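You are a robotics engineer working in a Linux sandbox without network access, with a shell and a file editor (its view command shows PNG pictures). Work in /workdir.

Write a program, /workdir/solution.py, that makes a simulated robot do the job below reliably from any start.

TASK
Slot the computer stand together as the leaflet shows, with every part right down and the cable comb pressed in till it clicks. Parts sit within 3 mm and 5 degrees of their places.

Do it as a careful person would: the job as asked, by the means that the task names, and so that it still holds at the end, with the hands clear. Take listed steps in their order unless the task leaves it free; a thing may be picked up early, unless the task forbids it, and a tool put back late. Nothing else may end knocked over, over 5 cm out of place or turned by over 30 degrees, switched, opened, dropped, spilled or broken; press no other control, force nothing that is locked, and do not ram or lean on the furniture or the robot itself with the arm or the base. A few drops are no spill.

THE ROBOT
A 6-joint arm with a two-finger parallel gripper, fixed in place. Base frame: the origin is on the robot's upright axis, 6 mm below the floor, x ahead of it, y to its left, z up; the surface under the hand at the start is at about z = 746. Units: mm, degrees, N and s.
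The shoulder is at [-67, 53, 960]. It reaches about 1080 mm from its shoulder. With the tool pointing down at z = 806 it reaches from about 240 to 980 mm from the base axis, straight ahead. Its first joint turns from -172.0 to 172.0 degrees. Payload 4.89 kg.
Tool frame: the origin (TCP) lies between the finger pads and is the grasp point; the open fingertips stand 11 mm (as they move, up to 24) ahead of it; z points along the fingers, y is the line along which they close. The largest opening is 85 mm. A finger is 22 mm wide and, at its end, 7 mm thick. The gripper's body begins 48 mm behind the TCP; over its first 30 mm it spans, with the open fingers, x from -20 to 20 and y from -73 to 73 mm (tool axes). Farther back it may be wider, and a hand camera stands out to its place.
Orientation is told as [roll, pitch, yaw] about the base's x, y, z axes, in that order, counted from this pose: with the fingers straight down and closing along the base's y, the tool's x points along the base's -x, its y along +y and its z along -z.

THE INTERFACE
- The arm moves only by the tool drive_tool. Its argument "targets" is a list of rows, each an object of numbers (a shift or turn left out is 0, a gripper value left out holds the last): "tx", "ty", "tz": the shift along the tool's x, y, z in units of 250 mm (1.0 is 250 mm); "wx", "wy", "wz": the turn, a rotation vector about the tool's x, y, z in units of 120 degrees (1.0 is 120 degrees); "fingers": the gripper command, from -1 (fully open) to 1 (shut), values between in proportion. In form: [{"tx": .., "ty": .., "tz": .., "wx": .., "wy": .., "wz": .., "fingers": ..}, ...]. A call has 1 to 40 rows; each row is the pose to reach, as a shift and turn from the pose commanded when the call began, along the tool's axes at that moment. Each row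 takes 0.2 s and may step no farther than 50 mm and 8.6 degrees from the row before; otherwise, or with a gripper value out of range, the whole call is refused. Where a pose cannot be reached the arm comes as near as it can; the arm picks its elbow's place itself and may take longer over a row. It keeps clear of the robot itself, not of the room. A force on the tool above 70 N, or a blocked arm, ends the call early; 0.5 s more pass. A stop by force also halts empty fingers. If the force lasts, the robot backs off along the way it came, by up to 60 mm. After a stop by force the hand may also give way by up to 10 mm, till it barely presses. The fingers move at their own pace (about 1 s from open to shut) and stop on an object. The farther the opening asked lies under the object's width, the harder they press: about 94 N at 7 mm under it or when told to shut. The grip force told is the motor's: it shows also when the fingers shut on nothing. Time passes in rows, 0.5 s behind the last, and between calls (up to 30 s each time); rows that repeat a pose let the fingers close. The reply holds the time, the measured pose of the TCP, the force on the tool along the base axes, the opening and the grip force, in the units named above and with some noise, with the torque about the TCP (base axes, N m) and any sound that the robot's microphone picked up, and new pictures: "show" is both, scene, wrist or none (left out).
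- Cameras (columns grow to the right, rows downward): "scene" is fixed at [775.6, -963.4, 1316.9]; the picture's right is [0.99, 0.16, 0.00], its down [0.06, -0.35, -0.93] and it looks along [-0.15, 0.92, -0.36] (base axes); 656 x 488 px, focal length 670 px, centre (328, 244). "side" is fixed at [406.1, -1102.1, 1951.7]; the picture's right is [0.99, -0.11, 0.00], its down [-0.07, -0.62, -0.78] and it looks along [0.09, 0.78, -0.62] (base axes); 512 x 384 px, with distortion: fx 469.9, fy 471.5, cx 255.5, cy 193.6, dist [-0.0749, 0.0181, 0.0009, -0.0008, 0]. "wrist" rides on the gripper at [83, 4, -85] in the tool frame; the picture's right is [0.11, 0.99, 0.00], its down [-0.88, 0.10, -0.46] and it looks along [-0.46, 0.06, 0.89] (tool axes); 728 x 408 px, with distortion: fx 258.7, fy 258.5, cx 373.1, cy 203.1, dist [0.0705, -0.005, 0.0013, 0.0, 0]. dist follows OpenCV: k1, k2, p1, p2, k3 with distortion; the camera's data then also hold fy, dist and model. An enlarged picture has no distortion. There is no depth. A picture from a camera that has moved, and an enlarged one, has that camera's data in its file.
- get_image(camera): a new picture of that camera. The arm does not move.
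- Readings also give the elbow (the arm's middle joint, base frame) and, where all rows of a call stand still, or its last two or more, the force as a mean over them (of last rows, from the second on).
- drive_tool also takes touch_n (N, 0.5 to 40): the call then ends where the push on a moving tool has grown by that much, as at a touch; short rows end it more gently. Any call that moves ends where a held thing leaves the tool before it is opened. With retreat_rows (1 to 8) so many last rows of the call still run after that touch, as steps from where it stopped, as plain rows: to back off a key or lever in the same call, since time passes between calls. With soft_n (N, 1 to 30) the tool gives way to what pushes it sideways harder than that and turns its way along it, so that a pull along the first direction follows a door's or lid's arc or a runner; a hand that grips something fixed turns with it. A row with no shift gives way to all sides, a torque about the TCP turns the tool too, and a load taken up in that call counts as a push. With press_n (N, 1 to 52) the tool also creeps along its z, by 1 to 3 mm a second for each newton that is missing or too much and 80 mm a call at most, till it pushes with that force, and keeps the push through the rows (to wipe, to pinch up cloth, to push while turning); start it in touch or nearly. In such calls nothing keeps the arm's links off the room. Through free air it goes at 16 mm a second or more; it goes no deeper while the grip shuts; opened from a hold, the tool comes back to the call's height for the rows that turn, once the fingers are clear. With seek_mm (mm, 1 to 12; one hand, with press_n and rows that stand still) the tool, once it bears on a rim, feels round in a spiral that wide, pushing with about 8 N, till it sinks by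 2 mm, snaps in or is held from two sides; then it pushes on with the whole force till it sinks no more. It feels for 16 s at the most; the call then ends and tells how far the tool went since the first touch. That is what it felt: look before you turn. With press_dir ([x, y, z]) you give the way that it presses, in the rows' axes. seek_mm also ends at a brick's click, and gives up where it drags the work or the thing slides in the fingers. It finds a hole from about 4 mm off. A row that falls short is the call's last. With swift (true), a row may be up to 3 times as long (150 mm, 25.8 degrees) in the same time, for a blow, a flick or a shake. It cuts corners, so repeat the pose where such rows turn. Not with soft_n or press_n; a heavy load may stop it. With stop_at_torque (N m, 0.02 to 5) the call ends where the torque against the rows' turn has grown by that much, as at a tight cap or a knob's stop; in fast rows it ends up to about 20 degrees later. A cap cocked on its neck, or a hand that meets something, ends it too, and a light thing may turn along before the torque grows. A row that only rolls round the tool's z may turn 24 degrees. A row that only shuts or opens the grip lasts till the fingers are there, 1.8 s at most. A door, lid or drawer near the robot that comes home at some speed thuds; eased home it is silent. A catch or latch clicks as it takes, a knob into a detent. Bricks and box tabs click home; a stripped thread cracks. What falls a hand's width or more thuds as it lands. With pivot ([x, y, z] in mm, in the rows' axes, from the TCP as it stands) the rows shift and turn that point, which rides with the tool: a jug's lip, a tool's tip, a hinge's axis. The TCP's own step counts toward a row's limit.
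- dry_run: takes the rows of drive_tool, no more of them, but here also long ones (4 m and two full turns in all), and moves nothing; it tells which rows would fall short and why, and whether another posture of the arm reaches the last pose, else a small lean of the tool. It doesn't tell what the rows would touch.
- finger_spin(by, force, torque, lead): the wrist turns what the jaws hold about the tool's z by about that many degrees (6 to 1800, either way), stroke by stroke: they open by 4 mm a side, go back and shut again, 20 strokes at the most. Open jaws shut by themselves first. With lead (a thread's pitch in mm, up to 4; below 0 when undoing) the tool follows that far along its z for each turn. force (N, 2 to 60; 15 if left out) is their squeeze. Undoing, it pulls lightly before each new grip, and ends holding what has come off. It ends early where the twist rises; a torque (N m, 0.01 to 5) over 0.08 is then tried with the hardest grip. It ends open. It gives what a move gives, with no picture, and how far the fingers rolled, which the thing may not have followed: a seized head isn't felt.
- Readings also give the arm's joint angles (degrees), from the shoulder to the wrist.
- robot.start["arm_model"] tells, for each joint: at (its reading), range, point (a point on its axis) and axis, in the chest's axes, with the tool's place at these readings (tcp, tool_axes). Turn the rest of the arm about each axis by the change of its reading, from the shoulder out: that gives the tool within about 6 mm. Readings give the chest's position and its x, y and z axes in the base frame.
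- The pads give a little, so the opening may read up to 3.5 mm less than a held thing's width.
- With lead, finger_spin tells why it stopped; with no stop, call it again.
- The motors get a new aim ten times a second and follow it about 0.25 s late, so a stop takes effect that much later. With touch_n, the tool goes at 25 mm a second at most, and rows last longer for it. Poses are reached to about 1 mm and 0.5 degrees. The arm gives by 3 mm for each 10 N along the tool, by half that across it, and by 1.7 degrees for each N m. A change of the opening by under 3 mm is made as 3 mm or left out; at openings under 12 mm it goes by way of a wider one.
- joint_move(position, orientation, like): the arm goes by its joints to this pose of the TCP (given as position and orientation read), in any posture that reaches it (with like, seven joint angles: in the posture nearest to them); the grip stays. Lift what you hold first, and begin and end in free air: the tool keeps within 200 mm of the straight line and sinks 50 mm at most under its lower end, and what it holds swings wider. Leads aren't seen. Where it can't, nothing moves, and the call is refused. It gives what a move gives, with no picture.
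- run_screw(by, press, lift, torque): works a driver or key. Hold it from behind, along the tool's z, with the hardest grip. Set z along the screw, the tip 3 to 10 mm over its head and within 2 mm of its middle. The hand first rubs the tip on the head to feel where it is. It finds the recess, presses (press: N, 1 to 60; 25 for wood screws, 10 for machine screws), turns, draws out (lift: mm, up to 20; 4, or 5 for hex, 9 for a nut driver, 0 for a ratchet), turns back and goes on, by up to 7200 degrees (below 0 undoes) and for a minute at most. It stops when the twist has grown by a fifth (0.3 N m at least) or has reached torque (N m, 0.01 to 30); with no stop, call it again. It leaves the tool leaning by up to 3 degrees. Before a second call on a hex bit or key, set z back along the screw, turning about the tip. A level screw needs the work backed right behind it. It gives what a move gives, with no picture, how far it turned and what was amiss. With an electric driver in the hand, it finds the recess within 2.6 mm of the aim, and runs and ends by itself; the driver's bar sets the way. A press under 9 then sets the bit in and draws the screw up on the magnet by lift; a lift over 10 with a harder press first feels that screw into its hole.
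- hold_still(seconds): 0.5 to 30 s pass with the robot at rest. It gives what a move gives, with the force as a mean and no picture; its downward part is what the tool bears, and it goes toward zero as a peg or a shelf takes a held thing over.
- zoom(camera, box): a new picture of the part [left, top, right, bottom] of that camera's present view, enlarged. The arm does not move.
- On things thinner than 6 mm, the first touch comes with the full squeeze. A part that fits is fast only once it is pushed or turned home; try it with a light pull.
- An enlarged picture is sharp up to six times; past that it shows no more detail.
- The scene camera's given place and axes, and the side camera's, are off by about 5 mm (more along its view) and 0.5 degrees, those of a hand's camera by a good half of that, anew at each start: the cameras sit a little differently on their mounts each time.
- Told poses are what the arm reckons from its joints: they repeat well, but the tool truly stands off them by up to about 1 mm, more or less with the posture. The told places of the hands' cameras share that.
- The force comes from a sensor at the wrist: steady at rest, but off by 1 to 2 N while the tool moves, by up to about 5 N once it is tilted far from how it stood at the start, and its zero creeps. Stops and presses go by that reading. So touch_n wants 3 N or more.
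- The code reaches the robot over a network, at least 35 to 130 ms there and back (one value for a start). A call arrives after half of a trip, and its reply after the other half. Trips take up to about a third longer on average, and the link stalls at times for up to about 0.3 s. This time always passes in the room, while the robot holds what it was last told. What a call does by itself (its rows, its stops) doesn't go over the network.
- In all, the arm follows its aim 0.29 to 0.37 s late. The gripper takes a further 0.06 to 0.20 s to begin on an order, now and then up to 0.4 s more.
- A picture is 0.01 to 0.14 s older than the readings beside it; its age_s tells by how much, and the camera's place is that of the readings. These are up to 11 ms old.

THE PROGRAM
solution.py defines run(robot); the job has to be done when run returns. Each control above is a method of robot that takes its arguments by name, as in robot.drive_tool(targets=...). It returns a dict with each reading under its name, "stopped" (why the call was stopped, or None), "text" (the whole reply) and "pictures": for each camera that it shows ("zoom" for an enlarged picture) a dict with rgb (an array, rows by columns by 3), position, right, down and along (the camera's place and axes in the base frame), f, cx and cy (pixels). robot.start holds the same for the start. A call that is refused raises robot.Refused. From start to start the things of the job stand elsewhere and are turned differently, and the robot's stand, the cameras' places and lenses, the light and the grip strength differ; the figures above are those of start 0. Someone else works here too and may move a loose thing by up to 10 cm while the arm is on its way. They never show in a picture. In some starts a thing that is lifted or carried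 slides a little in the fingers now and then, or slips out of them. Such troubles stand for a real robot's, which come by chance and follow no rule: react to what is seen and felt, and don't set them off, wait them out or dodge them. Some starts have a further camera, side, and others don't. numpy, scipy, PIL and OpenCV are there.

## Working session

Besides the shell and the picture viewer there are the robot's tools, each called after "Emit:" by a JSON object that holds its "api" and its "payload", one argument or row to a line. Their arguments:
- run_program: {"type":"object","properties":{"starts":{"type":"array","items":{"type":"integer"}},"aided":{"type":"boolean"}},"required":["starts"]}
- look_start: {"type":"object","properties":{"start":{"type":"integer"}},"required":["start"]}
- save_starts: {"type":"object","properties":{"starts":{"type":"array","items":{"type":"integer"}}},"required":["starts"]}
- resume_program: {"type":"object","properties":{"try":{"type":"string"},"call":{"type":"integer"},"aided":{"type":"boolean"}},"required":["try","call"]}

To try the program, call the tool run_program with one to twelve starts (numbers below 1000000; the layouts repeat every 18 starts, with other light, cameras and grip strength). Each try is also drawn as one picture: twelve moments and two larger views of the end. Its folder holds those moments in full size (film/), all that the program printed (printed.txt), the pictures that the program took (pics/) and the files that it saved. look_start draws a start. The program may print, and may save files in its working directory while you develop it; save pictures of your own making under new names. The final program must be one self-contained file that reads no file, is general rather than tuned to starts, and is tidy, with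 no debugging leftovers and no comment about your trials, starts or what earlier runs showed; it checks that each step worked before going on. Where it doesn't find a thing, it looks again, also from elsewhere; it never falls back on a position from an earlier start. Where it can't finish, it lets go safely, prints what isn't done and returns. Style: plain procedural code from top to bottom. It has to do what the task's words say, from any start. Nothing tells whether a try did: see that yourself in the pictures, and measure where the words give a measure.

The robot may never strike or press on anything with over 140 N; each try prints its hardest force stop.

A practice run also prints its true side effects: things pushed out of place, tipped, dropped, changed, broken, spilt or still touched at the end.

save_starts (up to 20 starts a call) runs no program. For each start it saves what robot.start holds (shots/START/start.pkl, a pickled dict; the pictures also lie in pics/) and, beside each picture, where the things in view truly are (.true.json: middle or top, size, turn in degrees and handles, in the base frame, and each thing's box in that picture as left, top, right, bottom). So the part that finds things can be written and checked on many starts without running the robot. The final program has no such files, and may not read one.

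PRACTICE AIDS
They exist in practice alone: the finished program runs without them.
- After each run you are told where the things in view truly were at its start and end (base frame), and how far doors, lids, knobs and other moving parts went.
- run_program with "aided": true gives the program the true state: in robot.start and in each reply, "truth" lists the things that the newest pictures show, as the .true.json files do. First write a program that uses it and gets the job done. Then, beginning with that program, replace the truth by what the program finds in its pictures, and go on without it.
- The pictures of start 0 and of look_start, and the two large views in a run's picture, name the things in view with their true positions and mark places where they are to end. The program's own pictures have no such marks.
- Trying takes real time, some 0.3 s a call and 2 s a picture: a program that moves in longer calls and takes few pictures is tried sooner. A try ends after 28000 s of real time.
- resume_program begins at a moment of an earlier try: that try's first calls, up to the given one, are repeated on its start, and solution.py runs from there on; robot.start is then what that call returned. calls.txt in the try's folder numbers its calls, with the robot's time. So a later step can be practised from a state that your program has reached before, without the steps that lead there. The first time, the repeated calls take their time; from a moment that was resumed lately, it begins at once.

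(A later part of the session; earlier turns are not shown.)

Emit:
{"api": "run_program", "payload": {
  "starts": [101,102,104,110,111,112,113,114,115,116,117,118],
  "aided": true
}}

```text
start 101: the program ran to its end; ended at 893 s after 667 calls; force stops 0; side effects: none; picture: runs/047_start101/film.png
truly, at the start (base frame, mm): stand foot middle [746.0, 285.0, 745.0], turned 34.0 degrees; side cheek middle [484.0, 622.0, 799.0], turned -54.0 degrees; side cheek middle [512.0, 582.0, 799.0], turned -54.0 degrees; slotted rail middle [929.0, 13.0, 757.0], turned -133.0 degrees; plain rail middle [861.0, 46.0, 757.0], turned -135.0 degrees; slotted rail middle [815.0, 112.0, 757.0], turned -137.0 degrees; front stop middle [474.0, 376.0, 756.0], turned -125.0 degrees; front stop middle [576.0, 494.0, 762.0], turned 126.0 degrees; rest pad middle [771.0, 705.0, 748.0], turned -158.0 degrees; rest pad middle [541.0, 542.0, 753.0], turned 126.0 degrees; cable comb middle [705.0, 507.0, 747.0], turned 66.0 degrees; cheek rack middle [533.0, 554.0, 745.0], turned -54.0 degrees
truly, at the end (base frame, mm): stand foot middle [746.0, 285.0, 745.0], turned 34.0 degrees; side cheek middle [670.0, 234.0, 800.0], turned 34.0 degrees; side cheek middle [825.0, 339.0, 800.0], turned 34.0 degrees; slotted rail middle [711.0, 343.0, 843.0], turned -146.0 degrees; plain rail middle [748.0, 287.0, 820.0], turned -146.0 degrees; slotted rail middle [785.0, 231.0, 797.0], turned -146.0 degrees; front stop middle [740.0, 201.0, 819.0], turned -146.0 degrees; front stop middle [829.0, 261.0, 819.0], turned -146.0 degrees; rest pad middle [667.0, 312.0, 855.0], turned -146.0 degrees; rest pad middle [756.0, 373.0, 855.0], turned 34.0 degrees; cable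 comb middle [765.0, 257.0, 756.0], turned 34.0 degrees; cheek rack middle [533.0, 554.0, 745.0], turned -54.0 degrees
The stand is together.

start 102: the program ran to its end; ended at 950 s after 688 calls; force stops 0; side effects: none; picture: runs/047_start102/film.png
truly, at the start (base frame, mm): stand foot middle [579.0, 300.0, 754.0], turned 35.0 degrees; side cheek middle [333.0, 598.0, 808.0], turned -23.0 degrees; side cheek middle [378.0, 578.0, 808.0], turned -23.0 degrees; slotted rail middle [821.0, 62.0, 765.0], turned -151.0 degrees; plain rail middle [790.0, 100.0, 765.0], turned 26.0 degrees; slotted rail middle [741.0, 174.0, 765.0], turned 24.0 degrees; front stop middle [264.0, 413.0, 765.0], turned -115.0 degrees; front stop middle [479.0, 536.0, 771.0], turned 157.0 degrees; rest pad middle [373.0, 311.0, 756.0], turned 85.0 degrees; rest pad middle [424.0, 559.0, 762.0], turned 157.0 degrees; cable comb middle [513.0, 645.0, 771.0], turned 85.0 degrees; rail board middle [781.0, 123.0, 749.0], turned -61.0 degrees
truly, at the end (base frame, mm): stand foot middle [579.0, 300.0, 754.0], turned 35.0 degrees; side cheek middle [505.0, 248.0, 809.0], turned 35.0 degrees; side cheek middle [659.0, 356.0, 809.0], turned 35.0 degrees; slotted rail middle [545.0, 359.0, 852.0], turned -145.0 degrees; plain rail middle [583.0, 303.0, 830.0], turned 35.0 degrees; slotted rail middle [620.0, 247.0, 806.0], turned 35.0 degrees; front stop middle [576.0, 215.0, 828.0], turned -145.0 degrees; front stop middle [665.0, 278.0, 828.0], turned -145.0 degrees; rest pad middle [589.0, 390.0, 865.0], turned 35.0 degrees; rest pad middle [500.0, 327.0, 865.0], turned -145.0 degrees; cable comb middle [599.0, 272.0, 765.0], turned 35.0 degrees; cheek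 rack middle [410.0, 565.0, 753.0], turned -23.0 degrees
Stopped at the rear rail: it does not sit right.
Not done: rear rail

start 104: the program ran to its end; ended at 1356 s after 751 calls; force stops 0; side effects: none; picture: runs/047_start104/film.png
truly, at the start (base frame, mm): stand foot middle [470.0, 475.0, 750.0], turned -36.0 degrees; side cheek middle [100.0, 623.0, 809.0], turned -36.0 degrees; side cheek middle [143.0, 591.0, 809.0], turned -36.0 degrees; slotted rail middle [692.0, 229.0, 762.0], turned -134.0 degrees; plain rail middle [755.0, 180.0, 762.0], turned -122.0 degrees; slotted rail middle [654.0, 262.0, 762.0], turned -128.0 degrees; front stop middle [237.0, 384.0, 763.0], turned 164.0 degrees; front stop middle [239.0, 522.0, 769.0], turned 144.0 degrees; rest pad middle [273.0, 683.0, 753.0], turned -145.0 degrees; rest pad middle [187.0, 560.0, 759.0], turned 144.0 degrees; cable comb middle [539.0, 605.0, 751.0], turned 144.0 degrees; cheek rack middle [174.0, 569.0, 750.0], turned -36.0 degrees; door lever middle [-388.0, 501.0, 1022.0], turned to -0.0 degrees (shut 0.0, open 40.0)
truly, at the end (base frame, mm): stand foot middle [389.0, 516.0, 760.0], turned -66.0 degrees; side cheek middle [446.0, 280.0, 804.0], turned -87.0 degrees; side cheek middle [352.0, 603.0, 826.0], turned -66.0 degrees; slotted rail middle [692.0, 229.0, 762.0], turned -134.0 degrees; plain rail middle [755.0, 180.0, 762.0], turned -122.0 degrees; slotted rail middle [654.0, 262.0, 762.0], turned -128.0 degrees; front stop middle [237.0, 384.0, 763.0], turned 164.0 degrees; front stop middle [239.0, 522.0, 769.0], turned 144.0 degrees; rest pad middle [273.0, 683.0, 753.0], turned -145.0 degrees; rest pad middle [187.0, 560.0, 759.0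], turned 144.0 degrees; cable comb middle [355.0, 500.0, 774.0], turned 114.0 degrees; rail board middle [692.0, 229.0, 745.0], turned -38.0 degrees
truly, parts that move: door lever turns from 0 (shut) to 40 (open) degrees: -0 at the start, -0 to -0 on the way, -0 at the end
Stopped at the second cheek: the foot was lost.
Not done: second cheek, middle rail, front rail, rear rail, first stop, second stop, first pad, second pad

start 110: the program ran to its end; ended at 752 s after 532 calls; force stops 0; side effects: none; picture: runs/047_start110/film.png
truly, at the start (base frame, mm): stand foot middle [592.0, 427.0, 753.0], turned 138.0 degrees; side cheek middle [277.0, 668.0, 805.0], turned -43.0 degrees; side cheek middle [311.0, 636.0, 805.0], turned -43.0 degrees; slotted rail middle [790.0, 156.0, 764.0], turned -134.0 degrees; plain rail middle [686.0, 247.0, 764.0], turned 46.0 degrees; slotted rail middle [725.0, 206.0, 764.0], turned -143.0 degrees; front stop middle [418.0, 330.0, 764.0], turned 106.0 degrees; front stop middle [387.0, 566.0, 770.0], turned 137.0 degrees; rest pad middle [141.0, 647.0, 756.0], turned -146.0 degrees; rest pad middle [346.0, 604.0, 761.0], turned 137.0 degrees; cable comb middle [403.0, 419.0, 755.0], turned 98.0 degrees; rail board middle [732.0, 213.0, 749.0], turned -41.0 degrees
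truly, at the end (base frame, mm): stand foot middle [592.0, 427.0, 753.0], turned 138.0 degrees; side cheek middle [526.0, 487.0, 806.0], turned 138.0 degrees; side cheek middle [658.0, 368.0, 806.0], turned 138.0 degrees; slotted rail middle [549.0, 381.0, 847.0], turned 138.0 degrees; plain rail middle [592.0, 428.0, 824.0], turned -42.0 degrees; slotted rail middle [635.0, 475.0, 803.0], turned 138.0 degrees; front stop middle [672.0, 440.0, 824.0], turned -42.0 degrees; front stop middle [597.0, 510.0, 823.0], turned -42.0 degrees; rest pad middle [511.0, 415.0, 858.0], turned 138.0 degrees; rest pad middle [587.0, 346.0, 859.0], turned -42.0 degrees; cable comb middle [614.0, 452.0, 764.0], turned -42.0 degrees; rail board middle [732.0, 213.0, 749.0], turned -41.0 degrees; computer stand leaflet middle [735.0, 635.0, 878.0], turned -40.0 degrees
The stand is together.

start 111: the program ran to its end; ended at 842 s after 576 calls; force stops 0; side effects: none; picture: runs/047_start111/film.png
truly, at the start (base frame, mm): stand foot middle [546.0, 414.0, 742.0], turned -48.0 degrees; side cheek middle [228.0, 665.0, 797.0], turned -43.0 degrees; side cheek middle [264.0, 631.0, 797.0], turned -43.0 degrees; slotted rail middle [703.0, 215.0, 754.0], turned -145.0 degrees; plain rail middle [652.0, 244.0, 754.0], turned -146.0 degrees; slotted rail middle [743.0, 145.0, 754.0], turned -142.0 degrees; front stop middle [454.0, 752.0, 753.0], turned -5.0 degrees; front stop middle [344.0, 556.0, 759.0], turned 137.0 degrees; rest pad middle [325.0, 345.0, 745.0], turned 159.0 degrees; rest pad middle [300.0, 597.0, 750.0], turned 137.0 degrees; cable comb middle [360.0, 459.0, 744.0], turned 38.0 degrees; rail board middle [700.0, 206.0, 738.0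], turned -47.0 degrees
truly, at the end (base frame, mm): stand foot middle [546.0, 415.0, 742.0], turned -48.0 degrees; side cheek middle [609.0, 344.0, 798.0], turned -48.0 degrees; side cheek middle [484.0, 485.0, 798.0], turned -48.0 degrees; slotted rail middle [496.0, 370.0, 794.0], turned 132.0 degrees; plain rail middle [546.0, 415.0, 817.0], turned 132.0 degrees; slotted rail middle [597.0, 459.0, 840.0], turned 132.0 degrees; front stop middle [460.0, 411.0, 816.0], turned -48.0 degrees; front stop middle [532.0, 329.0, 816.0], turned -48.0 degrees; rest pad middle [633.0, 418.0, 853.0], turned 132.0 degrees; rest pad middle [561.0, 500.0, 853.0], turned -48.0 degrees; cable comb middle [520.0, 392.0, 754.0], turned -48.0 degrees; rail board middle [700.0, 206.0, 738.0], turned -47.0 degrees; computer stand leaflet middle [723.0, 629.0, 866.0], turned -49.0 degrees
The stand is together.

start 112: the program ran to its end; ended at 740 s after 482 calls; force stops 0; side effects: none; picture: runs/047_start112/film.png
truly, at the start (base frame, mm): stand foot middle [638.0, 378.0, 755.0], turned -72.0 degrees; side cheek middle [351.0, 603.0, 807.0], turned -46.0 degrees; side cheek middle [384.0, 569.0, 807.0], turned -46.0 degrees; slotted rail middle [815.0, 136.0, 766.0], turned -120.0 degrees; plain rail middle [777.0, 160.0, 766.0], turned 66.0 degrees; slotted rail middle [854.0, 96.0, 766.0], turned 54.0 degrees; front stop middle [476.0, 313.0, 766.0], turned -17.0 degrees; front stop middle [458.0, 494.0, 771.0], turned 134.0 degrees; rest pad middle [626.0, 659.0, 757.0], turned 123.0 degrees; rest pad middle [418.0, 535.0, 763.0], turned 134.0 degrees; cable comb middle [703.0, 454.0, 772.0], turned 1.0 degrees; cheek rack middle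 [408.0, 545.0, 754.0], turned -46.0 degrees
truly, at the end (base frame, mm): stand foot middle [638.0, 378.0, 755.0], turned -72.0 degrees; side cheek middle [610.0, 464.0, 808.0], turned -72.0 degrees; side cheek middle [666.0, 293.0, 808.0], turned -72.0 degrees; slotted rail middle [577.0, 358.0, 805.0], turned -72.0 degrees; plain rail middle [638.0, 379.0, 827.0], turned -72.0 degrees; slotted rail middle [699.0, 399.0, 849.0], turned 108.0 degrees; front stop middle [560.0, 408.0, 826.0], turned 108.0 degrees; front stop middle [593.0, 309.0, 826.0], turned 108.0 degrees; rest pad middle [715.0, 350.0, 861.0], turned -72.0 degrees; rest pad middle [682.0, 449.0, 861.0], turned -72.0 degrees; cable comb middle [606.0, 368.0, 766.0], turned 108.0 degrees; rail board middle [815.0, 136.0, 750.0], turned -36.0 degrees
The stand is together.

start 113: the program ran to its end; ended at 724 s after 524 calls; force stops 0; side effects: none; picture: runs/047_start113/film.png
truly, at the start (base frame, mm): stand foot middle [650.0, 233.0, 751.0], turned -149.0 degrees; side cheek middle [510.0, 591.0, 809.0], turned -75.0 degrees; side cheek middle [523.0, 540.0, 809.0], turned -75.0 degrees; slotted rail middle [781.0, 14.0, 763.0], turned -133.0 degrees; plain rail middle [736.0, 68.0, 763.0], turned 44.0 degrees; slotted rail middle [831.0, -29.0, 763.0], turned 37.0 degrees; front stop middle [544.0, 673.0, 763.0], turned -163.0 degrees; front stop middle [552.0, 429.0, 769.0], turned 105.0 degrees; rest pad middle [336.0, 557.0, 754.0], turned 79.0 degrees; rest pad middle [536.0, 489.0, 760.0], turned -79.0 degrees; cable comb middle [795.0, 346.0, 753.0], turned 83.0 degrees; cheek rack middle [532.0, 505.0, 750.0], turned -75.0 degrees
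truly, at the end (base frame, mm): stand foot middle [650.0, 234.0, 751.0], turned -149.0 degrees; side cheek middle [735.0, 285.0, 810.0], turned -149.0 degrees; side cheek middle [566.0, 182.0, 810.0], turned -149.0 degrees; slotted rail middle [614.0, 294.0, 806.0], turned -149.0 degrees; plain rail middle [651.0, 234.0, 830.0], turned 31.0 degrees; slotted rail middle [687.0, 173.0, 854.0], turned 31.0 degrees; front stop middle [565.0, 265.0, 829.0], turned -149.0 degrees; front stop middle [664.0, 324.0, 829.0], turned 31.0 degrees; rest pad middle [638.0, 143.0, 868.0], turned 31.0 degrees; rest pad middle [737.0, 202.0, 868.0], turned -149.0 degrees; cable comb middle [631.0, 265.0, 763.0], turned 31.0 degrees; rail board middle [798.0, 0.0, 746.0], turned -45.0 degrees
truly, parts that move: door lever turns from 0 (shut) to 40 (open) degrees: -0 at the start, -0 to -0 on the way, -0 at the end
The stand is together.

start 114: the program ran to its end; ended at 750 s after 543 calls; force stops 0; side effects: none; picture: runs/047_start114/film.png
truly, at the start (base frame, mm): stand foot middle [460.0, 680.0, 757.0], turned 66.0 degrees; side cheek middle [150.0, 891.0, 813.0], turned -45.0 degrees; side cheek middle [185.0, 855.0, 813.0], turned -45.0 degrees; slotted rail middle [676.0, 535.0, 769.0], turned -110.0 degrees; plain rail middle [730.0, 506.0, 769.0], turned -109.0 degrees; slotted rail middle [596.0, 543.0, 769.0], turned 86.0 degrees; front stop middle [81.0, 699.0, 769.0], turned -87.0 degrees; front stop middle [263.0, 776.0, 775.0], turned 135.0 degrees; rest pad middle [164.0, 654.0, 760.0], turned -16.0 degrees; rest pad middle [220.0, 819.0, 766.0], turned 135.0 degrees; cable comb middle [279.0, 612.0, 759.0], turned 44.0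 degrees; rail board middle [656.0, 535.0, 753.0], turned -21.0 degrees
truly, at the end (base frame, mm): stand foot middle [460.0, 681.0, 757.0], turned 66.0 degrees; side cheek middle [422.0, 595.0, 814.0], turned 66.0 degrees; side cheek middle [500.0, 769.0, 814.0], turned 66.0 degrees; slotted rail middle [398.0, 710.0, 857.0], turned -114.0 degrees; plain rail middle [461.0, 682.0, 833.0], turned -114.0 degrees; slotted rail middle [523.0, 654.0, 810.0], turned 66.0 degrees; front stop middle [501.0, 604.0, 832.0], turned -114.0 degrees; front stop middle [546.0, 704.0, 832.0], turned 66.0 degrees; rest pad middle [376.0, 660.0, 870.0], turned 66.0 degrees; rest pad middle [421.0, 760.0, 870.0], turned 66.0 degrees; cable comb middle [493.0, 667.0, 769.0], turned 66.0 degrees; rail board middle [656.0, 535.0, 753.0], turned -21.0 degrees; cheek rack middle [209.0, 831.0, 757.0], turned -45.0 degrees
The stand is together.

start 115: the program ran to its end; ended at 853 s after 621 calls; force stops 0; side effects: none; picture: runs/047_start115/film.png
truly, at the start (base frame, mm): stand foot middle [643.0, 401.0, 751.0], turned -61.0 degrees; side cheek middle [443.0, 722.0, 810.0], turned -64.0 degrees; side cheek middle [467.0, 674.0, 810.0], turned -64.0 degrees; slotted rail middle [824.0, 163.0, 763.0], turned 31.0 degrees; plain rail middle [835.0, 123.0, 763.0], turned -152.0 degrees; slotted rail middle [789.0, 202.0, 763.0], turned -147.0 degrees; front stop middle [368.0, 782.0, 763.0], turned 35.0 degrees; front stop middle [518.0, 568.0, 770.0], turned 116.0 degrees; rest pad middle [282.0, 726.0, 754.0], turned -79.0 degrees; rest pad middle [490.0, 626.0, 760.0], turned 116.0 degrees; cable comb middle [606.0, 603.0, 770.0], turned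 -152.0 degrees; rail board middle [812.0, 165.0, 746.0], turned -59.0 degrees
truly, at the end (base frame, mm): stand foot middle [643.0, 401.0, 751.0], turned -61.0 degrees; side cheek middle [693.0, 313.0, 811.0], turned -61.0 degrees; side cheek middle [593.0, 490.0, 811.0], turned -61.0 degrees; slotted rail middle [707.0, 438.0, 857.0], turned -61.0 degrees; plain rail middle [644.0, 401.0, 832.0], turned -61.0 degrees; slotted rail middle [580.0, 366.0, 807.0], turned -61.0 degrees; front stop middle [551.0, 417.0, 831.0], turned -60.0 degrees; front stop middle [608.0, 315.0, 831.0], turned -60.0 degrees; rest pad middle [678.0, 489.0, 871.0], turned 120.0 degrees; rest pad middle [736.0, 386.0, 871.0], turned -60.0 degrees; cable comb middle [610.0, 383.0, 764.0], turned 119.0 degrees; rail board middle [812.0, 165.0, 746.0], turned -59.0 degrees
The stand is together.

start 116: the program ran to its end; ended at 757 s after 514 calls; force stops 0; side effects: none; picture: runs/047_start116/film.png
truly, at the start (base frame, mm): stand foot middle [598.0, 347.0, 757.0], turned -58.0 degrees; side cheek middle [398.0, 628.0, 809.0], turned -63.0 degrees; side cheek middle [420.0, 586.0, 809.0], turned -63.0 degrees; slotted rail middle [779.0, 73.0, 769.0], turned -142.0 degrees; plain rail middle [726.0, 145.0, 769.0], turned 33.0 degrees; slotted rail middle [811.0, 40.0, 769.0], turned -148.0 degrees; front stop middle [353.0, 373.0, 768.0], turned 133.0 degrees; front stop middle [466.0, 493.0, 773.0], turned 117.0 degrees; rest pad middle [452.0, 223.0, 759.0], turned -98.0 degrees; rest pad middle [441.0, 544.0, 765.0], turned 117.0 degrees; cable comb middle [509.0, 387.0, 774.0], turned -76.0 degrees; rail board middle [786.0, 90.0, 753.0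], turned -55.0 degrees
truly, at the end (base frame, mm): stand foot middle [598.0, 348.0, 757.0], turned -58.0 degrees; side cheek middle [646.0, 272.0, 810.0], turned -58.0 degrees; side cheek middle [551.0, 424.0, 810.0], turned -58.0 degrees; slotted rail middle [544.0, 313.0, 806.0], turned -58.0 degrees; plain rail middle [599.0, 348.0, 829.0], turned -58.0 degrees; slotted rail middle [653.0, 382.0, 850.0], turned 122.0 degrees; front stop middle [516.0, 358.0, 827.0], turned 122.0 degrees; front stop middle [572.0, 269.0, 827.0], turned -58.0 degrees; rest pad middle [681.0, 338.0, 862.0], turned 122.0 degrees; rest pad middle [626.0, 426.0, 863.0], turned -58.0 degrees; cable comb middle [570.0, 330.0, 768.0], turned 122.0 degrees; computer stand leaflet middle [824.0, 527.0, 881.0], turned -54.0 degrees; cheek rack middle [434.0, 556.0, 756.0], turned -63.0 degrees; rail board middle [786.0, 90.0, 753.0], turned -55.0 degrees
The stand is together.

start 117: the program ran to its end; ended at 744 s after 550 calls; force stops 0; side effects: none; picture: runs/047_start117/film.png
truly, at the start (base frame, mm): stand foot middle [643.0, 499.0, 753.0], turned -19.0 degrees; side cheek middle [334.0, 714.0, 809.0], turned -25.0 degrees; side cheek middle [380.0, 693.0, 809.0], turned -25.0 degrees; slotted rail middle [875.0, 342.0, 764.0], turned 60.0 degrees; plain rail middle [933.0, 309.0, 764.0], turned -116.0 degrees; slotted rail middle [817.0, 381.0, 764.0], turned -115.0 degrees; front stop middle [215.0, 750.0, 764.0], turned 110.0 degrees; front stop middle [481.0, 646.0, 770.0], turned 157.0 degrees; rest pad middle [604.0, 336.0, 755.0], turned -30.0 degrees; rest pad middle [426.0, 672.0, 761.0], turned 155.0 degrees; cable comb middle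 [527.0, 470.0, 771.0], turned -7.0 degrees
truly, at the end (base frame, mm): stand foot middle [646.0, 499.0, 753.0], turned -19.0 degrees; side cheek middle [736.0, 467.0, 810.0], turned -19.0 degrees; side cheek middle [555.0, 532.0, 810.0], turned -19.0 degrees; slotted rail middle [669.0, 565.0, 853.0], turned -19.0 degrees; plain rail middle [646.0, 500.0, 830.0], turned 160.0 degrees; slotted rail middle [623.0, 435.0, 806.0], turned 160.0 degrees; front stop middle [571.0, 454.0, 829.0], turned -20.0 degrees; front stop middle [676.0, 416.0, 828.0], turned 160.0 degrees; rest pad middle [721.0, 546.0, 866.0], turned -19.0 degrees; rest pad middle [616.0, 583.0, 866.0], turned 160.0 degrees; cable comb middle [634.0, 466.0, 764.0], turned -20.0 degrees; cheek rack middle [413.0, 678.0, 752.0], turned -25.0 degrees
truly, parts that move: door lever turns from 0 (shut) to 40 (open) degrees: -0 at the start, -0 to -0 on the way, -0 at the end
The stand is together.

start 118: the program ran to its end; ended at 666 s after 454 calls; force stops 0; side effects: none; picture: runs/047_start118/film.png
truly, at the start (base frame, mm): stand foot middle [435.0, 515.0, 751.0], turned -49.0 degrees; side cheek middle [174.0, 786.0, 809.0], turned -47.0 degrees; side cheek middle [210.0, 747.0, 809.0], turned -47.0 degrees; slotted rail middle [694.0, 289.0, 763.0], turned 30.0 degrees; plain rail middle [658.0, 316.0, 763.0], turned 27.0 degrees; slotted rail middle [591.0, 376.0, 763.0], turned -144.0 degrees; front stop middle [131.0, 572.0, 763.0], turned -136.0 degrees; front stop middle [289.0, 661.0, 769.0], turned 133.0 degrees; rest pad middle [87.0, 617.0, 753.0], turned 96.0 degrees; rest pad middle [246.0, 708.0, 760.0], turned 133.0 degrees; cable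 comb middle [327.0, 561.0, 770.0], turned -52.0 degrees; rail board middle [648.0, 318.0, 746.0], turned -57.0 degrees
truly, at the end (base frame, mm): stand foot middle [435.0, 515.0, 751.0], turned -49.0 degrees; side cheek middle [368.0, 591.0, 810.0], turned -48.0 degrees; side cheek middle [502.0, 439.0, 810.0], turned -48.0 degrees; slotted rail middle [489.0, 563.0, 855.0], turned 131.0 degrees; plain rail middle [435.0, 515.0, 831.0], turned 131.0 degrees; slotted rail middle [381.0, 467.0, 806.0], turned 131.0 degrees; front stop middle [342.0, 511.0, 830.0], turned -49.0 degrees; front stop middle [419.0, 424.0, 830.0], turned -49.0 degrees; rest pad middle [528.0, 519.0, 869.0], turned -49.0 degrees; rest pad middle [451.0, 606.0, 869.0], turned 131.0 degrees; cable comb middle [407.0, 490.0, 763.0], turned -48.0 degrees; rail board middle [648.0, 318.0, 746.0], turned -57.0 degrees; computer stand leaflet middle [582.0, 745.0, 874.0], turned -43.0 degrees
The stand is together.
```

```bash
cd /workdir; sh tools/rep.sh 047
```

```text
== 047_start101
m0.95  s0.985 | cc@78| fc@117| f7.8 sc@166| f5.8 p-0.2 off@206[1.3,-0.0,0.2,-0.0,0.2,0.3] PRESS_ON@225 mr@233| off@273[0.8,-0.0,1.3,0.0,0.1,0.1] fr@273| f5.9 p0.3 off@315[-4.6,-0.0,-0.0,0.0,0.0,0.1] PRESS_ON@334 rr@342| fs@374| off@406[-1.4,-0.1,0.0,0.0,-0.0,0.4] ss@406| f9.8 fp@446| off@478[-1.2,0.2,-0.0,0.0,-0.0,0.1] sp@478| off@486[2.8,-0.2,1.2,-0.0,0.2,0.1] PRESS_ON@511 off@519[1.9,-0.2,0.5,-0.0,0.5,0.1] mr@519| off@527[0.9,0.0,3.2,-0.0,-0.6,0.1] PRESS_ON@538 fr@546| off@554[-0.8,-0.2,2.2,0.0,1.8,0.3] PRESS_ON@565 off@573[-2.8,0.0,-0.0,0.0,0.2,0.2] PRESS_ON@582 off@590[-3.2,0.3,-0.0,0.0,0.3,0.3] PRESS_ON@599 off@607[-3.6,0.3,-0.0,0.0,0.2,0.2] PRESS_ON@616 off@624[-2.8,-0.0,-0.0,0.0,-0.1,0.1] rr@624| off@632[2.7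,0.0,0.3,-0.0,0.2,0.2] mr@632| off@640[1.0,0.2,2.2,-0.0,0.7,0.2] PRESS_ON@649 off@657[0.9,0.3,1.4,0.0,0.4,0.1] fr@657| off@665[-1.7,-0.1,-0.0,0.0,0.6,0.2] rr@665|
  667 VERDICT 10 worst 3.9 cheek[2.0, 0.3, -0.4]t2 cheek[2.1, 0.5, -0.4]t2 rail[3.5, 0.7, 0.5]t0 rail[2.8, 0.5, 0.4]t0 rail[2.1, 0.4, 0.3]t0 stop[2.1, 0.8, 0.6]t0 pad[3.9, -0.4, -0.3]t0 pad[3.4, 0.3, -0.3]t0 real 1044 robot 861 cpu 85 pics 275 clock 892
== 047_start102
m0.92  s0.991 | cc@77| fc@115| sc@152| f7.0 p-0.0 mr@192| f7.8 p0.3 fr@233| f5.8 p-0.1 off@275[3.5,-0.1,-0.0,-0.0,-0.1,0.1] PRESS_ON@294 rr@302| fs@334| ss@365| fp@396| sp@426| off@434[2.4,-0.2,0.3,-0.0,0.0,0.2] PRESS_ON@451 off@459[1.8,-0.1,0.4,-0.0,0.1,0.3] mr@459| PRESS_ON@475 off@483[2.5,-0.4,0.0,-0.0,0.4,0.1] fr@483| off@491[2.6,-0.1,0.1,-0.0,-0.3,0.2] PRESS_ON@499 off@507[3.1,-0.0,0.0,-0.0,-0.3,0.2] PRESS_ON@515 off@523[3.5,-0.1,0.0,-0.0,-0.2,0.2] PRESS_ON@531 off@539[3.1,-0.1,0.2,-0.0,-0.5,0.2] PRESS_ON@547 off@555[3.6,-0.1,0.0,-0.0,-0.2,0.2] PRESS_ON@563 off@571[3.4,-0.0,0.0,-0.0,-0.3,0.2] PRESS_ON@579 off@587[3.8,-0.2,0.0,-0.0,-0.2,0.2] PRESS_ON@596 off@604[3.9,-0.0,0.2,-0.0,-0.3,0.2] PRESS_ON@612 off@620[3.8,-0.0,0.0,-0.0,-0.3,0.2] PRESS_ON@636 off@644[3.3,0.0,0.2,-0.0,-0.5,0.2] PRESS_ON@652 off@660[3.7,-0.0,0.0,-0.0,-0.3,0.2] PRESS_ON@670 off@678[3.7,-0.0,0.1,-0.0,-0.4,0.2] PRESS_ON@686 !!686 install GiveUp it does not sit right;
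  688 VERDICT 10 worst 5.9 cheek[3.7, -0.4, -0.7]t4 cheek[3.5, 0.2, -0.7]t3 rail[5.8, 0.4, -0.1]t0 rail[5.0, 0.2, 1.0]t0 rail[3.3, 0.5, 0.0]t0 stop[3.5, -0.6, 0.1]t0 stop[3.5, 0.2, 0.1]t0 pad[5.1, 0.7, -0.0]t0 pad[5.1, -0.1, -0.0]t0 real 1125 robot 947 cpu 84 pics 275 clock 949
== 047_start104
m0.94  s1.072 | TURN_UP@68 !!80 measure_seat it slipped out of the fingers; TURN_UP@116 cc@150| f7.6 p0.3 fc@189| !!212 feel_down it slipped out of the fingers; !!270 find_foot_again the foot was lost;(rep) !!392 measure_seat it slipped out of the fingers; !!450 find_foot_again the foot was lost;(rep) !!749 install GiveUp the foot was lost;
  751 VERDICT 10 worst 496.5 cheek[82.3, -158.2, -16.2]t0 cheek[21.0, 49.0, 5.8]t7 rail[413.6, 17.0, -54.2]t0 rail[493.4, 14.1, -54.2]t0 rail[363.5, 21.6, -54.2]t0 stop[12.7, -123.1, -76.9]t0 stop[-66.3, -9.9, -70.9]t0 pad[-132.8, -5.2, -127.0]t0 pad[-130.7, -155.2, -121.0]t0 comb[-18.2, 4.7, 0.6]t4 real 1243 robot 980 cpu 168 pics 288 clock 1356
== 047_start110
m0.91  s0.933 | f4.3 f4.4 f2.7 f4.2 f-1.1 p-2.2 cc@97| fc@135| sc@177| mr@218| fr@258| off@298[1.4,0.0,0.0,-0.0,-0.2,0.0] PRESS_ON@316 rr@324| fs@357| ss@390| fp@423| sp@456| off@464[-0.0,0.2,1.3,-0.0,-0.6,-0.0] PRESS_ON@482 mr@490| fr@498| rr@506| mr@514| fr@522| off@530[-1.2,0.1,0.4,-0.0,-1.0,-0.1] rr@530|
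  532 VERDICT 10 worst 2.1 rail[1.2, -0.5, 1.7]t0 real 790 robot 615 cpu 74 pics 224 clock 752
== 047_start111
m0.92  s0.993 | cc@79| fc@114| sc@152| f8.3 P!3.6 P!3.7 P!2.6 off@208[-1.5,0.0,-0.0,-0.1,-0.5,-0.1] PRESS_ON@227 mr@235| fr@273| f3.5 p0.1 rr@312| fs@345| !!357 measure_seat it slipped out of the fingers; TURN_UP@402 ss@436| fp@467| sp@500| off@508[-2.5,0.1,-0.0,-0.0,-0.7,-0.1] PRESS_ON@526 off@534[-1.6,0.3,0.0,0.0,-0.4,-0.0] mr@534| fr@542| rr@550| off@558[-1.5,0.2,0.0,0.0,-0.3,-0.1] mr@558| off@566[-1.8,-0.2,0.6,-0.0,-0.7,-0.1] fr@566| rr@574|
  576 VERDICT 10 worst 1.4 real 845 robot 650 cpu 92 pics 233 clock 841
== 047_start112
m0.88  s0.949 | cc@79| fc@115| sc@153| mr@193| fr@234| !!243 pick it has moved; notthere@252:rail rr@305| fs@338| ss@368| fp@400| sp@432| mr@440| fr@448| rr@456| mr@464| fr@472| off@480[1.3,-0.2,0.1,-0.0,0.1,0.1] rr@480|
  482 VERDICT 10 worst 1.6 real 721 robot 540 cpu 79 pics 222 clock 740
== 047_start113
m0.92  s1.041 | cc@78| fc@116| sc@153| mr@193| off@233[-1.3,0.4,-0.0,-0.0,-0.1,-0.1] PRESS_ON@250 fr@258| PRESS_ON@313 rr@321| fs@352| ss@384| fp@416| sp@449| PRESS_ON@474 mr@482| fr@490| rr@498| mr@506| fr@514| rr@522|
  524 VERDICT 10 worst 1.7 real 773 robot 591 cpu 74 pics 227 clock 723
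== 047_start114
m0.88  s1.006 | cc@82| fc@120| sc@160| mr@200| f6.9 p-0.4 off@242[0.6,0.2,1.3,-0.0,0.2,0.1] fr@242| f6.6 p0.3 off@283[2.3,0.1,2.0,0.0,0.1,0.0] PRESS_ON@303 off@311[1.4,-0.2,0.7,0.0,0.3,-0.0] PRESS_ON@330 off@338[1.6,-0.3,0.6,0.0,0.1,0.1] rr@338| fs@370| ss@403| fp@434| sp@466| off@474[-2.2,0.0,0.3,0.0,-0.3,0.1] PRESS_ON@493 mr@501| fr@509| rr@517| mr@525| fr@533| rr@541|
  543 VERDICT 10 worst 2.2 stop[2.1, -0.6, 0.0]t0 real 808 robot 624 cpu 80 pics 228 clock 750
== 047_start115
m0.90  s1.074 | f2.0 p1.1 cc@77| f8.8 fc@125| sc@166| f-0.2 p-2.1 off@207[-1.2,0.4,0.1,-0.0,-0.0,-0.1] mr@207| f6.9 P!6.9 P!6.8 P!6.7 P!6.9 P!6.6 off@275[-1.2,0.2,9.2,0.0,0.4,-0.0] PRESS_ON@294 fr@302| f7.1 P!7.1 P!6.9 P!6.9 P!6.9 P!7.0 off@372[-2.0,-0.0,9.9,-0.0,-0.1,0.1] PRESS_ON@393 off@401[-3.1,-0.4,8.7,0.0,-0.1,-0.0] STRAIGHTEN@422 rr@430| fs@463| off@496[-0.1,0.2,0.0,0.0,-0.0,1.9] ss@496| off@529[1.5,0.0,-0.0,-0.0,0.0,0.4] fp@529| sp@563| mr@571| off@579[1.2,0.2,0.6,0.0,0.0,-0.1] fr@579| off@587[-0.5,-0.1,1.9,0.0,-0.2,-0.1] PRESS_ON@587 off@595[-0.8,-0.2,1.3,0.0,-1.0,0.1] rr@595| mr@603| off@611[1.2,0.3,0.4,0.0,-0.0,-0.1] fr@611| off@619[-0.9,-0.2,1.3,0.0,-1.1,0.1] rr@619|
  621 VERDICT 10 worst 1.8 real 870 robot 691 cpu 78 pics 244 clock 852
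== 047_start116
m0.94  s0.944 | cc@83| fc@119| sc@158| mr@198| fr@238| PRESS_ON@299 PRESS_ON@326 rr@334| fs@367| ss@398| fp@431| sp@464| mr@472| fr@480| rr@488| mr@496| fr@504| rr@512|
  514 VERDICT 10 worst 1.4 real 778 robot 617 cpu 68 pics 219 clock 756
== 047_start117
m0.88  s1.007 | cc@78| fc@116| sc@155| f9.0 p0.5 off@198[-1.3,-0.6,3.0,-0.0,-1.7,-0.2] PRESS_ON@225 off@233[-1.2,-0.2,0.0,-0.0,-0.0,-0.1] mr@233| f10.4 p0.8 off@275[0.9,0.3,1.6,0.0,0.4,-0.0] PRESS_ON@294 fr@302| f10.0 p-0.0 off@344[-0.0,0.4,1.6,0.0,-0.1,0.0] PRESS_ON@364 rr@372| fs@404| off@438[-0.5,-0.4,-0.0,-0.1,-0.1,-1.4] ss@438| fp@469| sp@500| mr@508| fr@516| rr@524| off@532[-1.3,0.2,0.0,-0.0,-0.4,-0.4] mr@532| fr@540| rr@548|
  550 VERDICT 10 worst 1.6 real 790 robot 615 cpu 76 pics 229 clock 744
== 047_start118
m0.87  s1.060 | cc@80| fc@118| sc@157| mr@197| fr@240| rr@278| fs@310| ss@340| fp@371| sp@404| mr@412| fr@420| rr@428| mr@436| fr@444| rr@452|
  454 VERDICT 10 worst 1.3 real 648 robot 474 cpu 69 pics 206 clock 665
```

```bash
cd /workdir && cat tools/mv.sh; awk '$1>=234 && $1<=302' runs/047_start102/dbg.txt | cut -c1-200; sh tools/mv.sh 047_start102 256 295
```

```text
awk -v a=$2 -v b=$3 '$1>=a && $1<=b' /workdir/runs/$1/moves.txt | sed -E "s/ \{\}//; s/(F \[[^]]*\]) \[[^]]*\]/\1/; s/the force on the tool changed.*/touch/; s/, /,/g; s/\['|'\]//g; s/^([0-9]+) [0-9.]+/\1/" | cut -c1-${4:-230}
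239     measure rail(821,62,766 l0 s0.00 m0.95 h0.90 e0.91 true+0+0-1) -> True
239   plan rail(821,62,766 l0 s0.00 m0.95 h0.90 e0.91 true+0+0-1) -> grasp at <-45,0,8.9> w20 o36 tw0 #0
242     still_there rail(821,62,766 l0 s0.00 m0.94 h0.86 e0.90 true-0-0-1) -> True
248     still_there rail(822,62,765 l0 s0.00 m0.93 h0.84 e0.91 true-1+0+0) -> True
254       fit_foot -> True foot(579,300,754 l0 s0.00 m0.85 h0.68 e0.85 true-0-0+0)
256       measure_grip rail(541,356,900 l0 s0.00 m0.92 h0.84 e0.91 true-0+0-0) [-44.3   0.3   9.7]
256       refit cheek(657,355,809 l1 s0.00 m0.82 h0.00 e0.68 true-0+0-0)
256       refit cheek(504,247,809 l2 s0.00 m0.82 h0.00 e0.68 true+0+0-0)
258     feel_down -> 5.8
263     push <507,331,873.3> 42 -> True height -0.1
275     fit_foot -> True foot(579,300,754 l0 s0.00 m0.79 h0.76 e0.77 true+0-0+0)
275   offset_of rail(543,357,852 l0 s0.00 m0.92 h0.84 e0.91 true+0+1+0) -> [ 3.5 -0.1 -0.  -0.  -0.1  0.1]
284     press_and_draw [ 0.5  0.3 -0.1]
293     press_and_draw [ 0.7  0.1 -0. ]
294   press_on rail(543,357,852 l0 s0.00 m0.92 h0.84 e0.91 true-3-2-1)
302     fit_foot -> True foot(579,300,754 l0 s0.00 m0.77 h0.89 e0.75 true+0-0+0)
302   offset_of rail(540,355,852 l0 s0.00 m0.92 h0.84 e0.91 true-0-0-1) -> [-0.1 -0.   0.  -0.  -0.1  0.2]
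302 install rear rail -> rail(540,355,852 l0 s0.00 m0.92 h0.84 e0.91 true-0-0-1) 6s
257 feel_down 3 [507.3,331.3,901.6] [-0.1,0.0,35.0] F [0.0,-0.8,-0.5] w 19.7 30.7 j7 -12.4 []
258 feel_down 12 {'touch_n': 8} [507.2,331.7,879.1] [-0.1,-0.1,35.0] F [-1.5,-0.6,-3.3] w 19.7 31.2 j7 -12.3 ["stopped in row 12: touch
259 insert 1 [507.3,331.6,879.5] [-0.1,0.0,35.1] F [-1.5,-1.5,-2.8] w 19.7 31.0 j7 -12.4 []
260 push 2 [507.2,331.8,878.7] [-0.1,-0.1,35.1] F [-2.7,-1.2,4.4] w 19.7 31.0 j7 -12.4 []
261 push 2 [507.1,331.7,873.2] [-0.1,-0.2,35.1] F [-2.4,-1.9,6.2] w 19.7 30.9 j7 -12.4 []
262 push 2 [507.1,331.6,873.2] [0.0,-0.3,35.1] F [-5.1,0.6,18.4] w 19.7 30.8 j7 -12.5 []
263 push 3 [507.1,331.7,873.2] [0.0,-0.3,35.1] F [-0.2,-0.4,0.1] w 19.7 30.5 j7 -12.5 []
264 let_go 1 [507.0,331.7,873.2] [0.0,-0.3,35.1] F [-0.1,-0.1,0.4] w 35.7 0.1 j7 -12.5 []
265 let_go 2 [507.2,331.9,888.5] [0.0,-0.3,35.1] F [0.0,-0.3,-0.9] w 35.7 0.2 j7 -12.5 []
266 let_go 3 [507.1,331.7,933.8] [0.0,-0.3,35.1] F [0.2,-0.1,-0.3] w 35.7 0.0 j7 -12.5 []
267 offset_of 11 [565.9,434.9,996.1] [0.0,-0.3,35.1] F [0.0,-0.4,-0.3] w 50.3 0.2 j7 -6.0 []
268 offset_of 3 [565.9,434.9,995.1] [0.0,-0.3,35.1] F [-0.1,-0.4,0.0] w 50.3 0.0 j7 -6.0 []
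272 offset_of 10 [623.4,352.7,995.0] [0.0,-0.3,35.1] F [-0.2,-0.1,-0.2] w 50.3 0.0 j7 -14.7 []
276 press_on 10 [608.5,403.0,917.9] [0.2,0.1,35.1] F [0.1,-0.7,-0.1] w 0.0 24.9 j7 -10.2 []
277 press_on 11 {'touch_n': 5} [608.6,403.3,887.7] [0.2,0.1,35.1] F [0.1,-0.5,0.2] w 0.0 24.5 j7 -10.2 []
278 press_and_draw 3 [608.2,403.2,887.3] [0.2,-0.1,35.2] F [1.2,2.4,8.1] w 0.0 20.9 j7 -10.3 []
279 press_and_draw 3 [608.1,403.1,887.1] [0.1,-0.5,35.2] F [4.4,3.6,17.4] w 0.0 21.1 j7 -10.3 []
280 press_and_draw 3 [607.9,403.0,887.1] [0.2,-0.6,35.2] F [5.0,6.1,26.9] w 0.0 21.2 j7 -10.3 []
281 press_and_draw 3 [607.3,402.5,887.3] [0.1,-0.9,35.2] F [4.0,4.3,37.7] w 0.0 21.3 j7 -10.3 []
282 press_and_draw 2 [605.3,400.8,886.8] [0.1,-0.6,35.2] F [0.3,2.2,45.3] w 0.0 20.9 j7 -10.3 []
283 press_and_draw 1 [605.2,400.8,886.8] [0.0,-0.6,35.2] F [1.0,1.8,49.1] w 0.0 21.4 j7 -10.3 []
284 press_and_draw 7 [605.6,400.9,887.1] [0.2,0.1,35.1] F [0.5,0.1,0.1] w 0.0 24.6 j7 -10.3 []
285 press_on 3 [606.1,400.8,928.0] [0.2,0.1,35.1] F [-0.5,-0.2,-0.5] w 0.0 24.3 j7 -10.3 []
286 press_on 12 [475.9,310.1,917.7] [0.2,0.1,35.1] F [-0.2,-0.2,-0.2] w 0.0 24.9 j7 -13.5 []
287 press_on 11 {'touch_n': 5} [476.0,310.2,888.3] [0.2,0.1,35.1] F [-0.3,-0.2,0.3] w 0.0 24.6 j7 -13.5 []
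288 press_and_draw 2 [475.8,310.1,887.1] [0.2,-0.1,35.1] F [-0.6,2.3,9.6] w 0.0 21.2 j7 -13.5 []
289 press_and_draw 2 [475.5,309.9,887.0] [0.2,-0.3,35.1] F [0.6,2.6,21.3] w 0.0 21.0 j7 -13.5 []
290 press_and_draw 2 [475.4,309.9,887.0] [0.1,-0.4,35.1] F [1.1,2.8,33.1] w 0.0 21.1 j7 -13.5 []
291 press_and_draw 2 [475.3,309.9,886.9] [0.1,-0.4,35.1] F [-1.1,1.7,45.1] w 0.0 21.1 j7 -13.5 []
292 press_and_draw 1 [475.3,309.9,886.9] [0.0,-0.6,35.1] F [1.2,2.5,49.4] w 0.0 20.8 j7 -13.5 []
293 press_and_draw 6 [475.8,310.1,887.2] [0.2,0.1,35.1] F [-0.2,-0.7,1.0] w 0.0 24.0 j7 -13.5 []
294 press_on 3 [475.6,310.1,927.3] [0.2,0.1,35.1] F [0.1,0.1,-0.3] w 0.0 24.4 j7 -13.5 []
295 offset_of 12 [565.4,435.1,995.1] [0.2,0.1,35.1] F [-0.1,-0.4,-0.1] w 50.0 0.0 j7 -6.1 []
```

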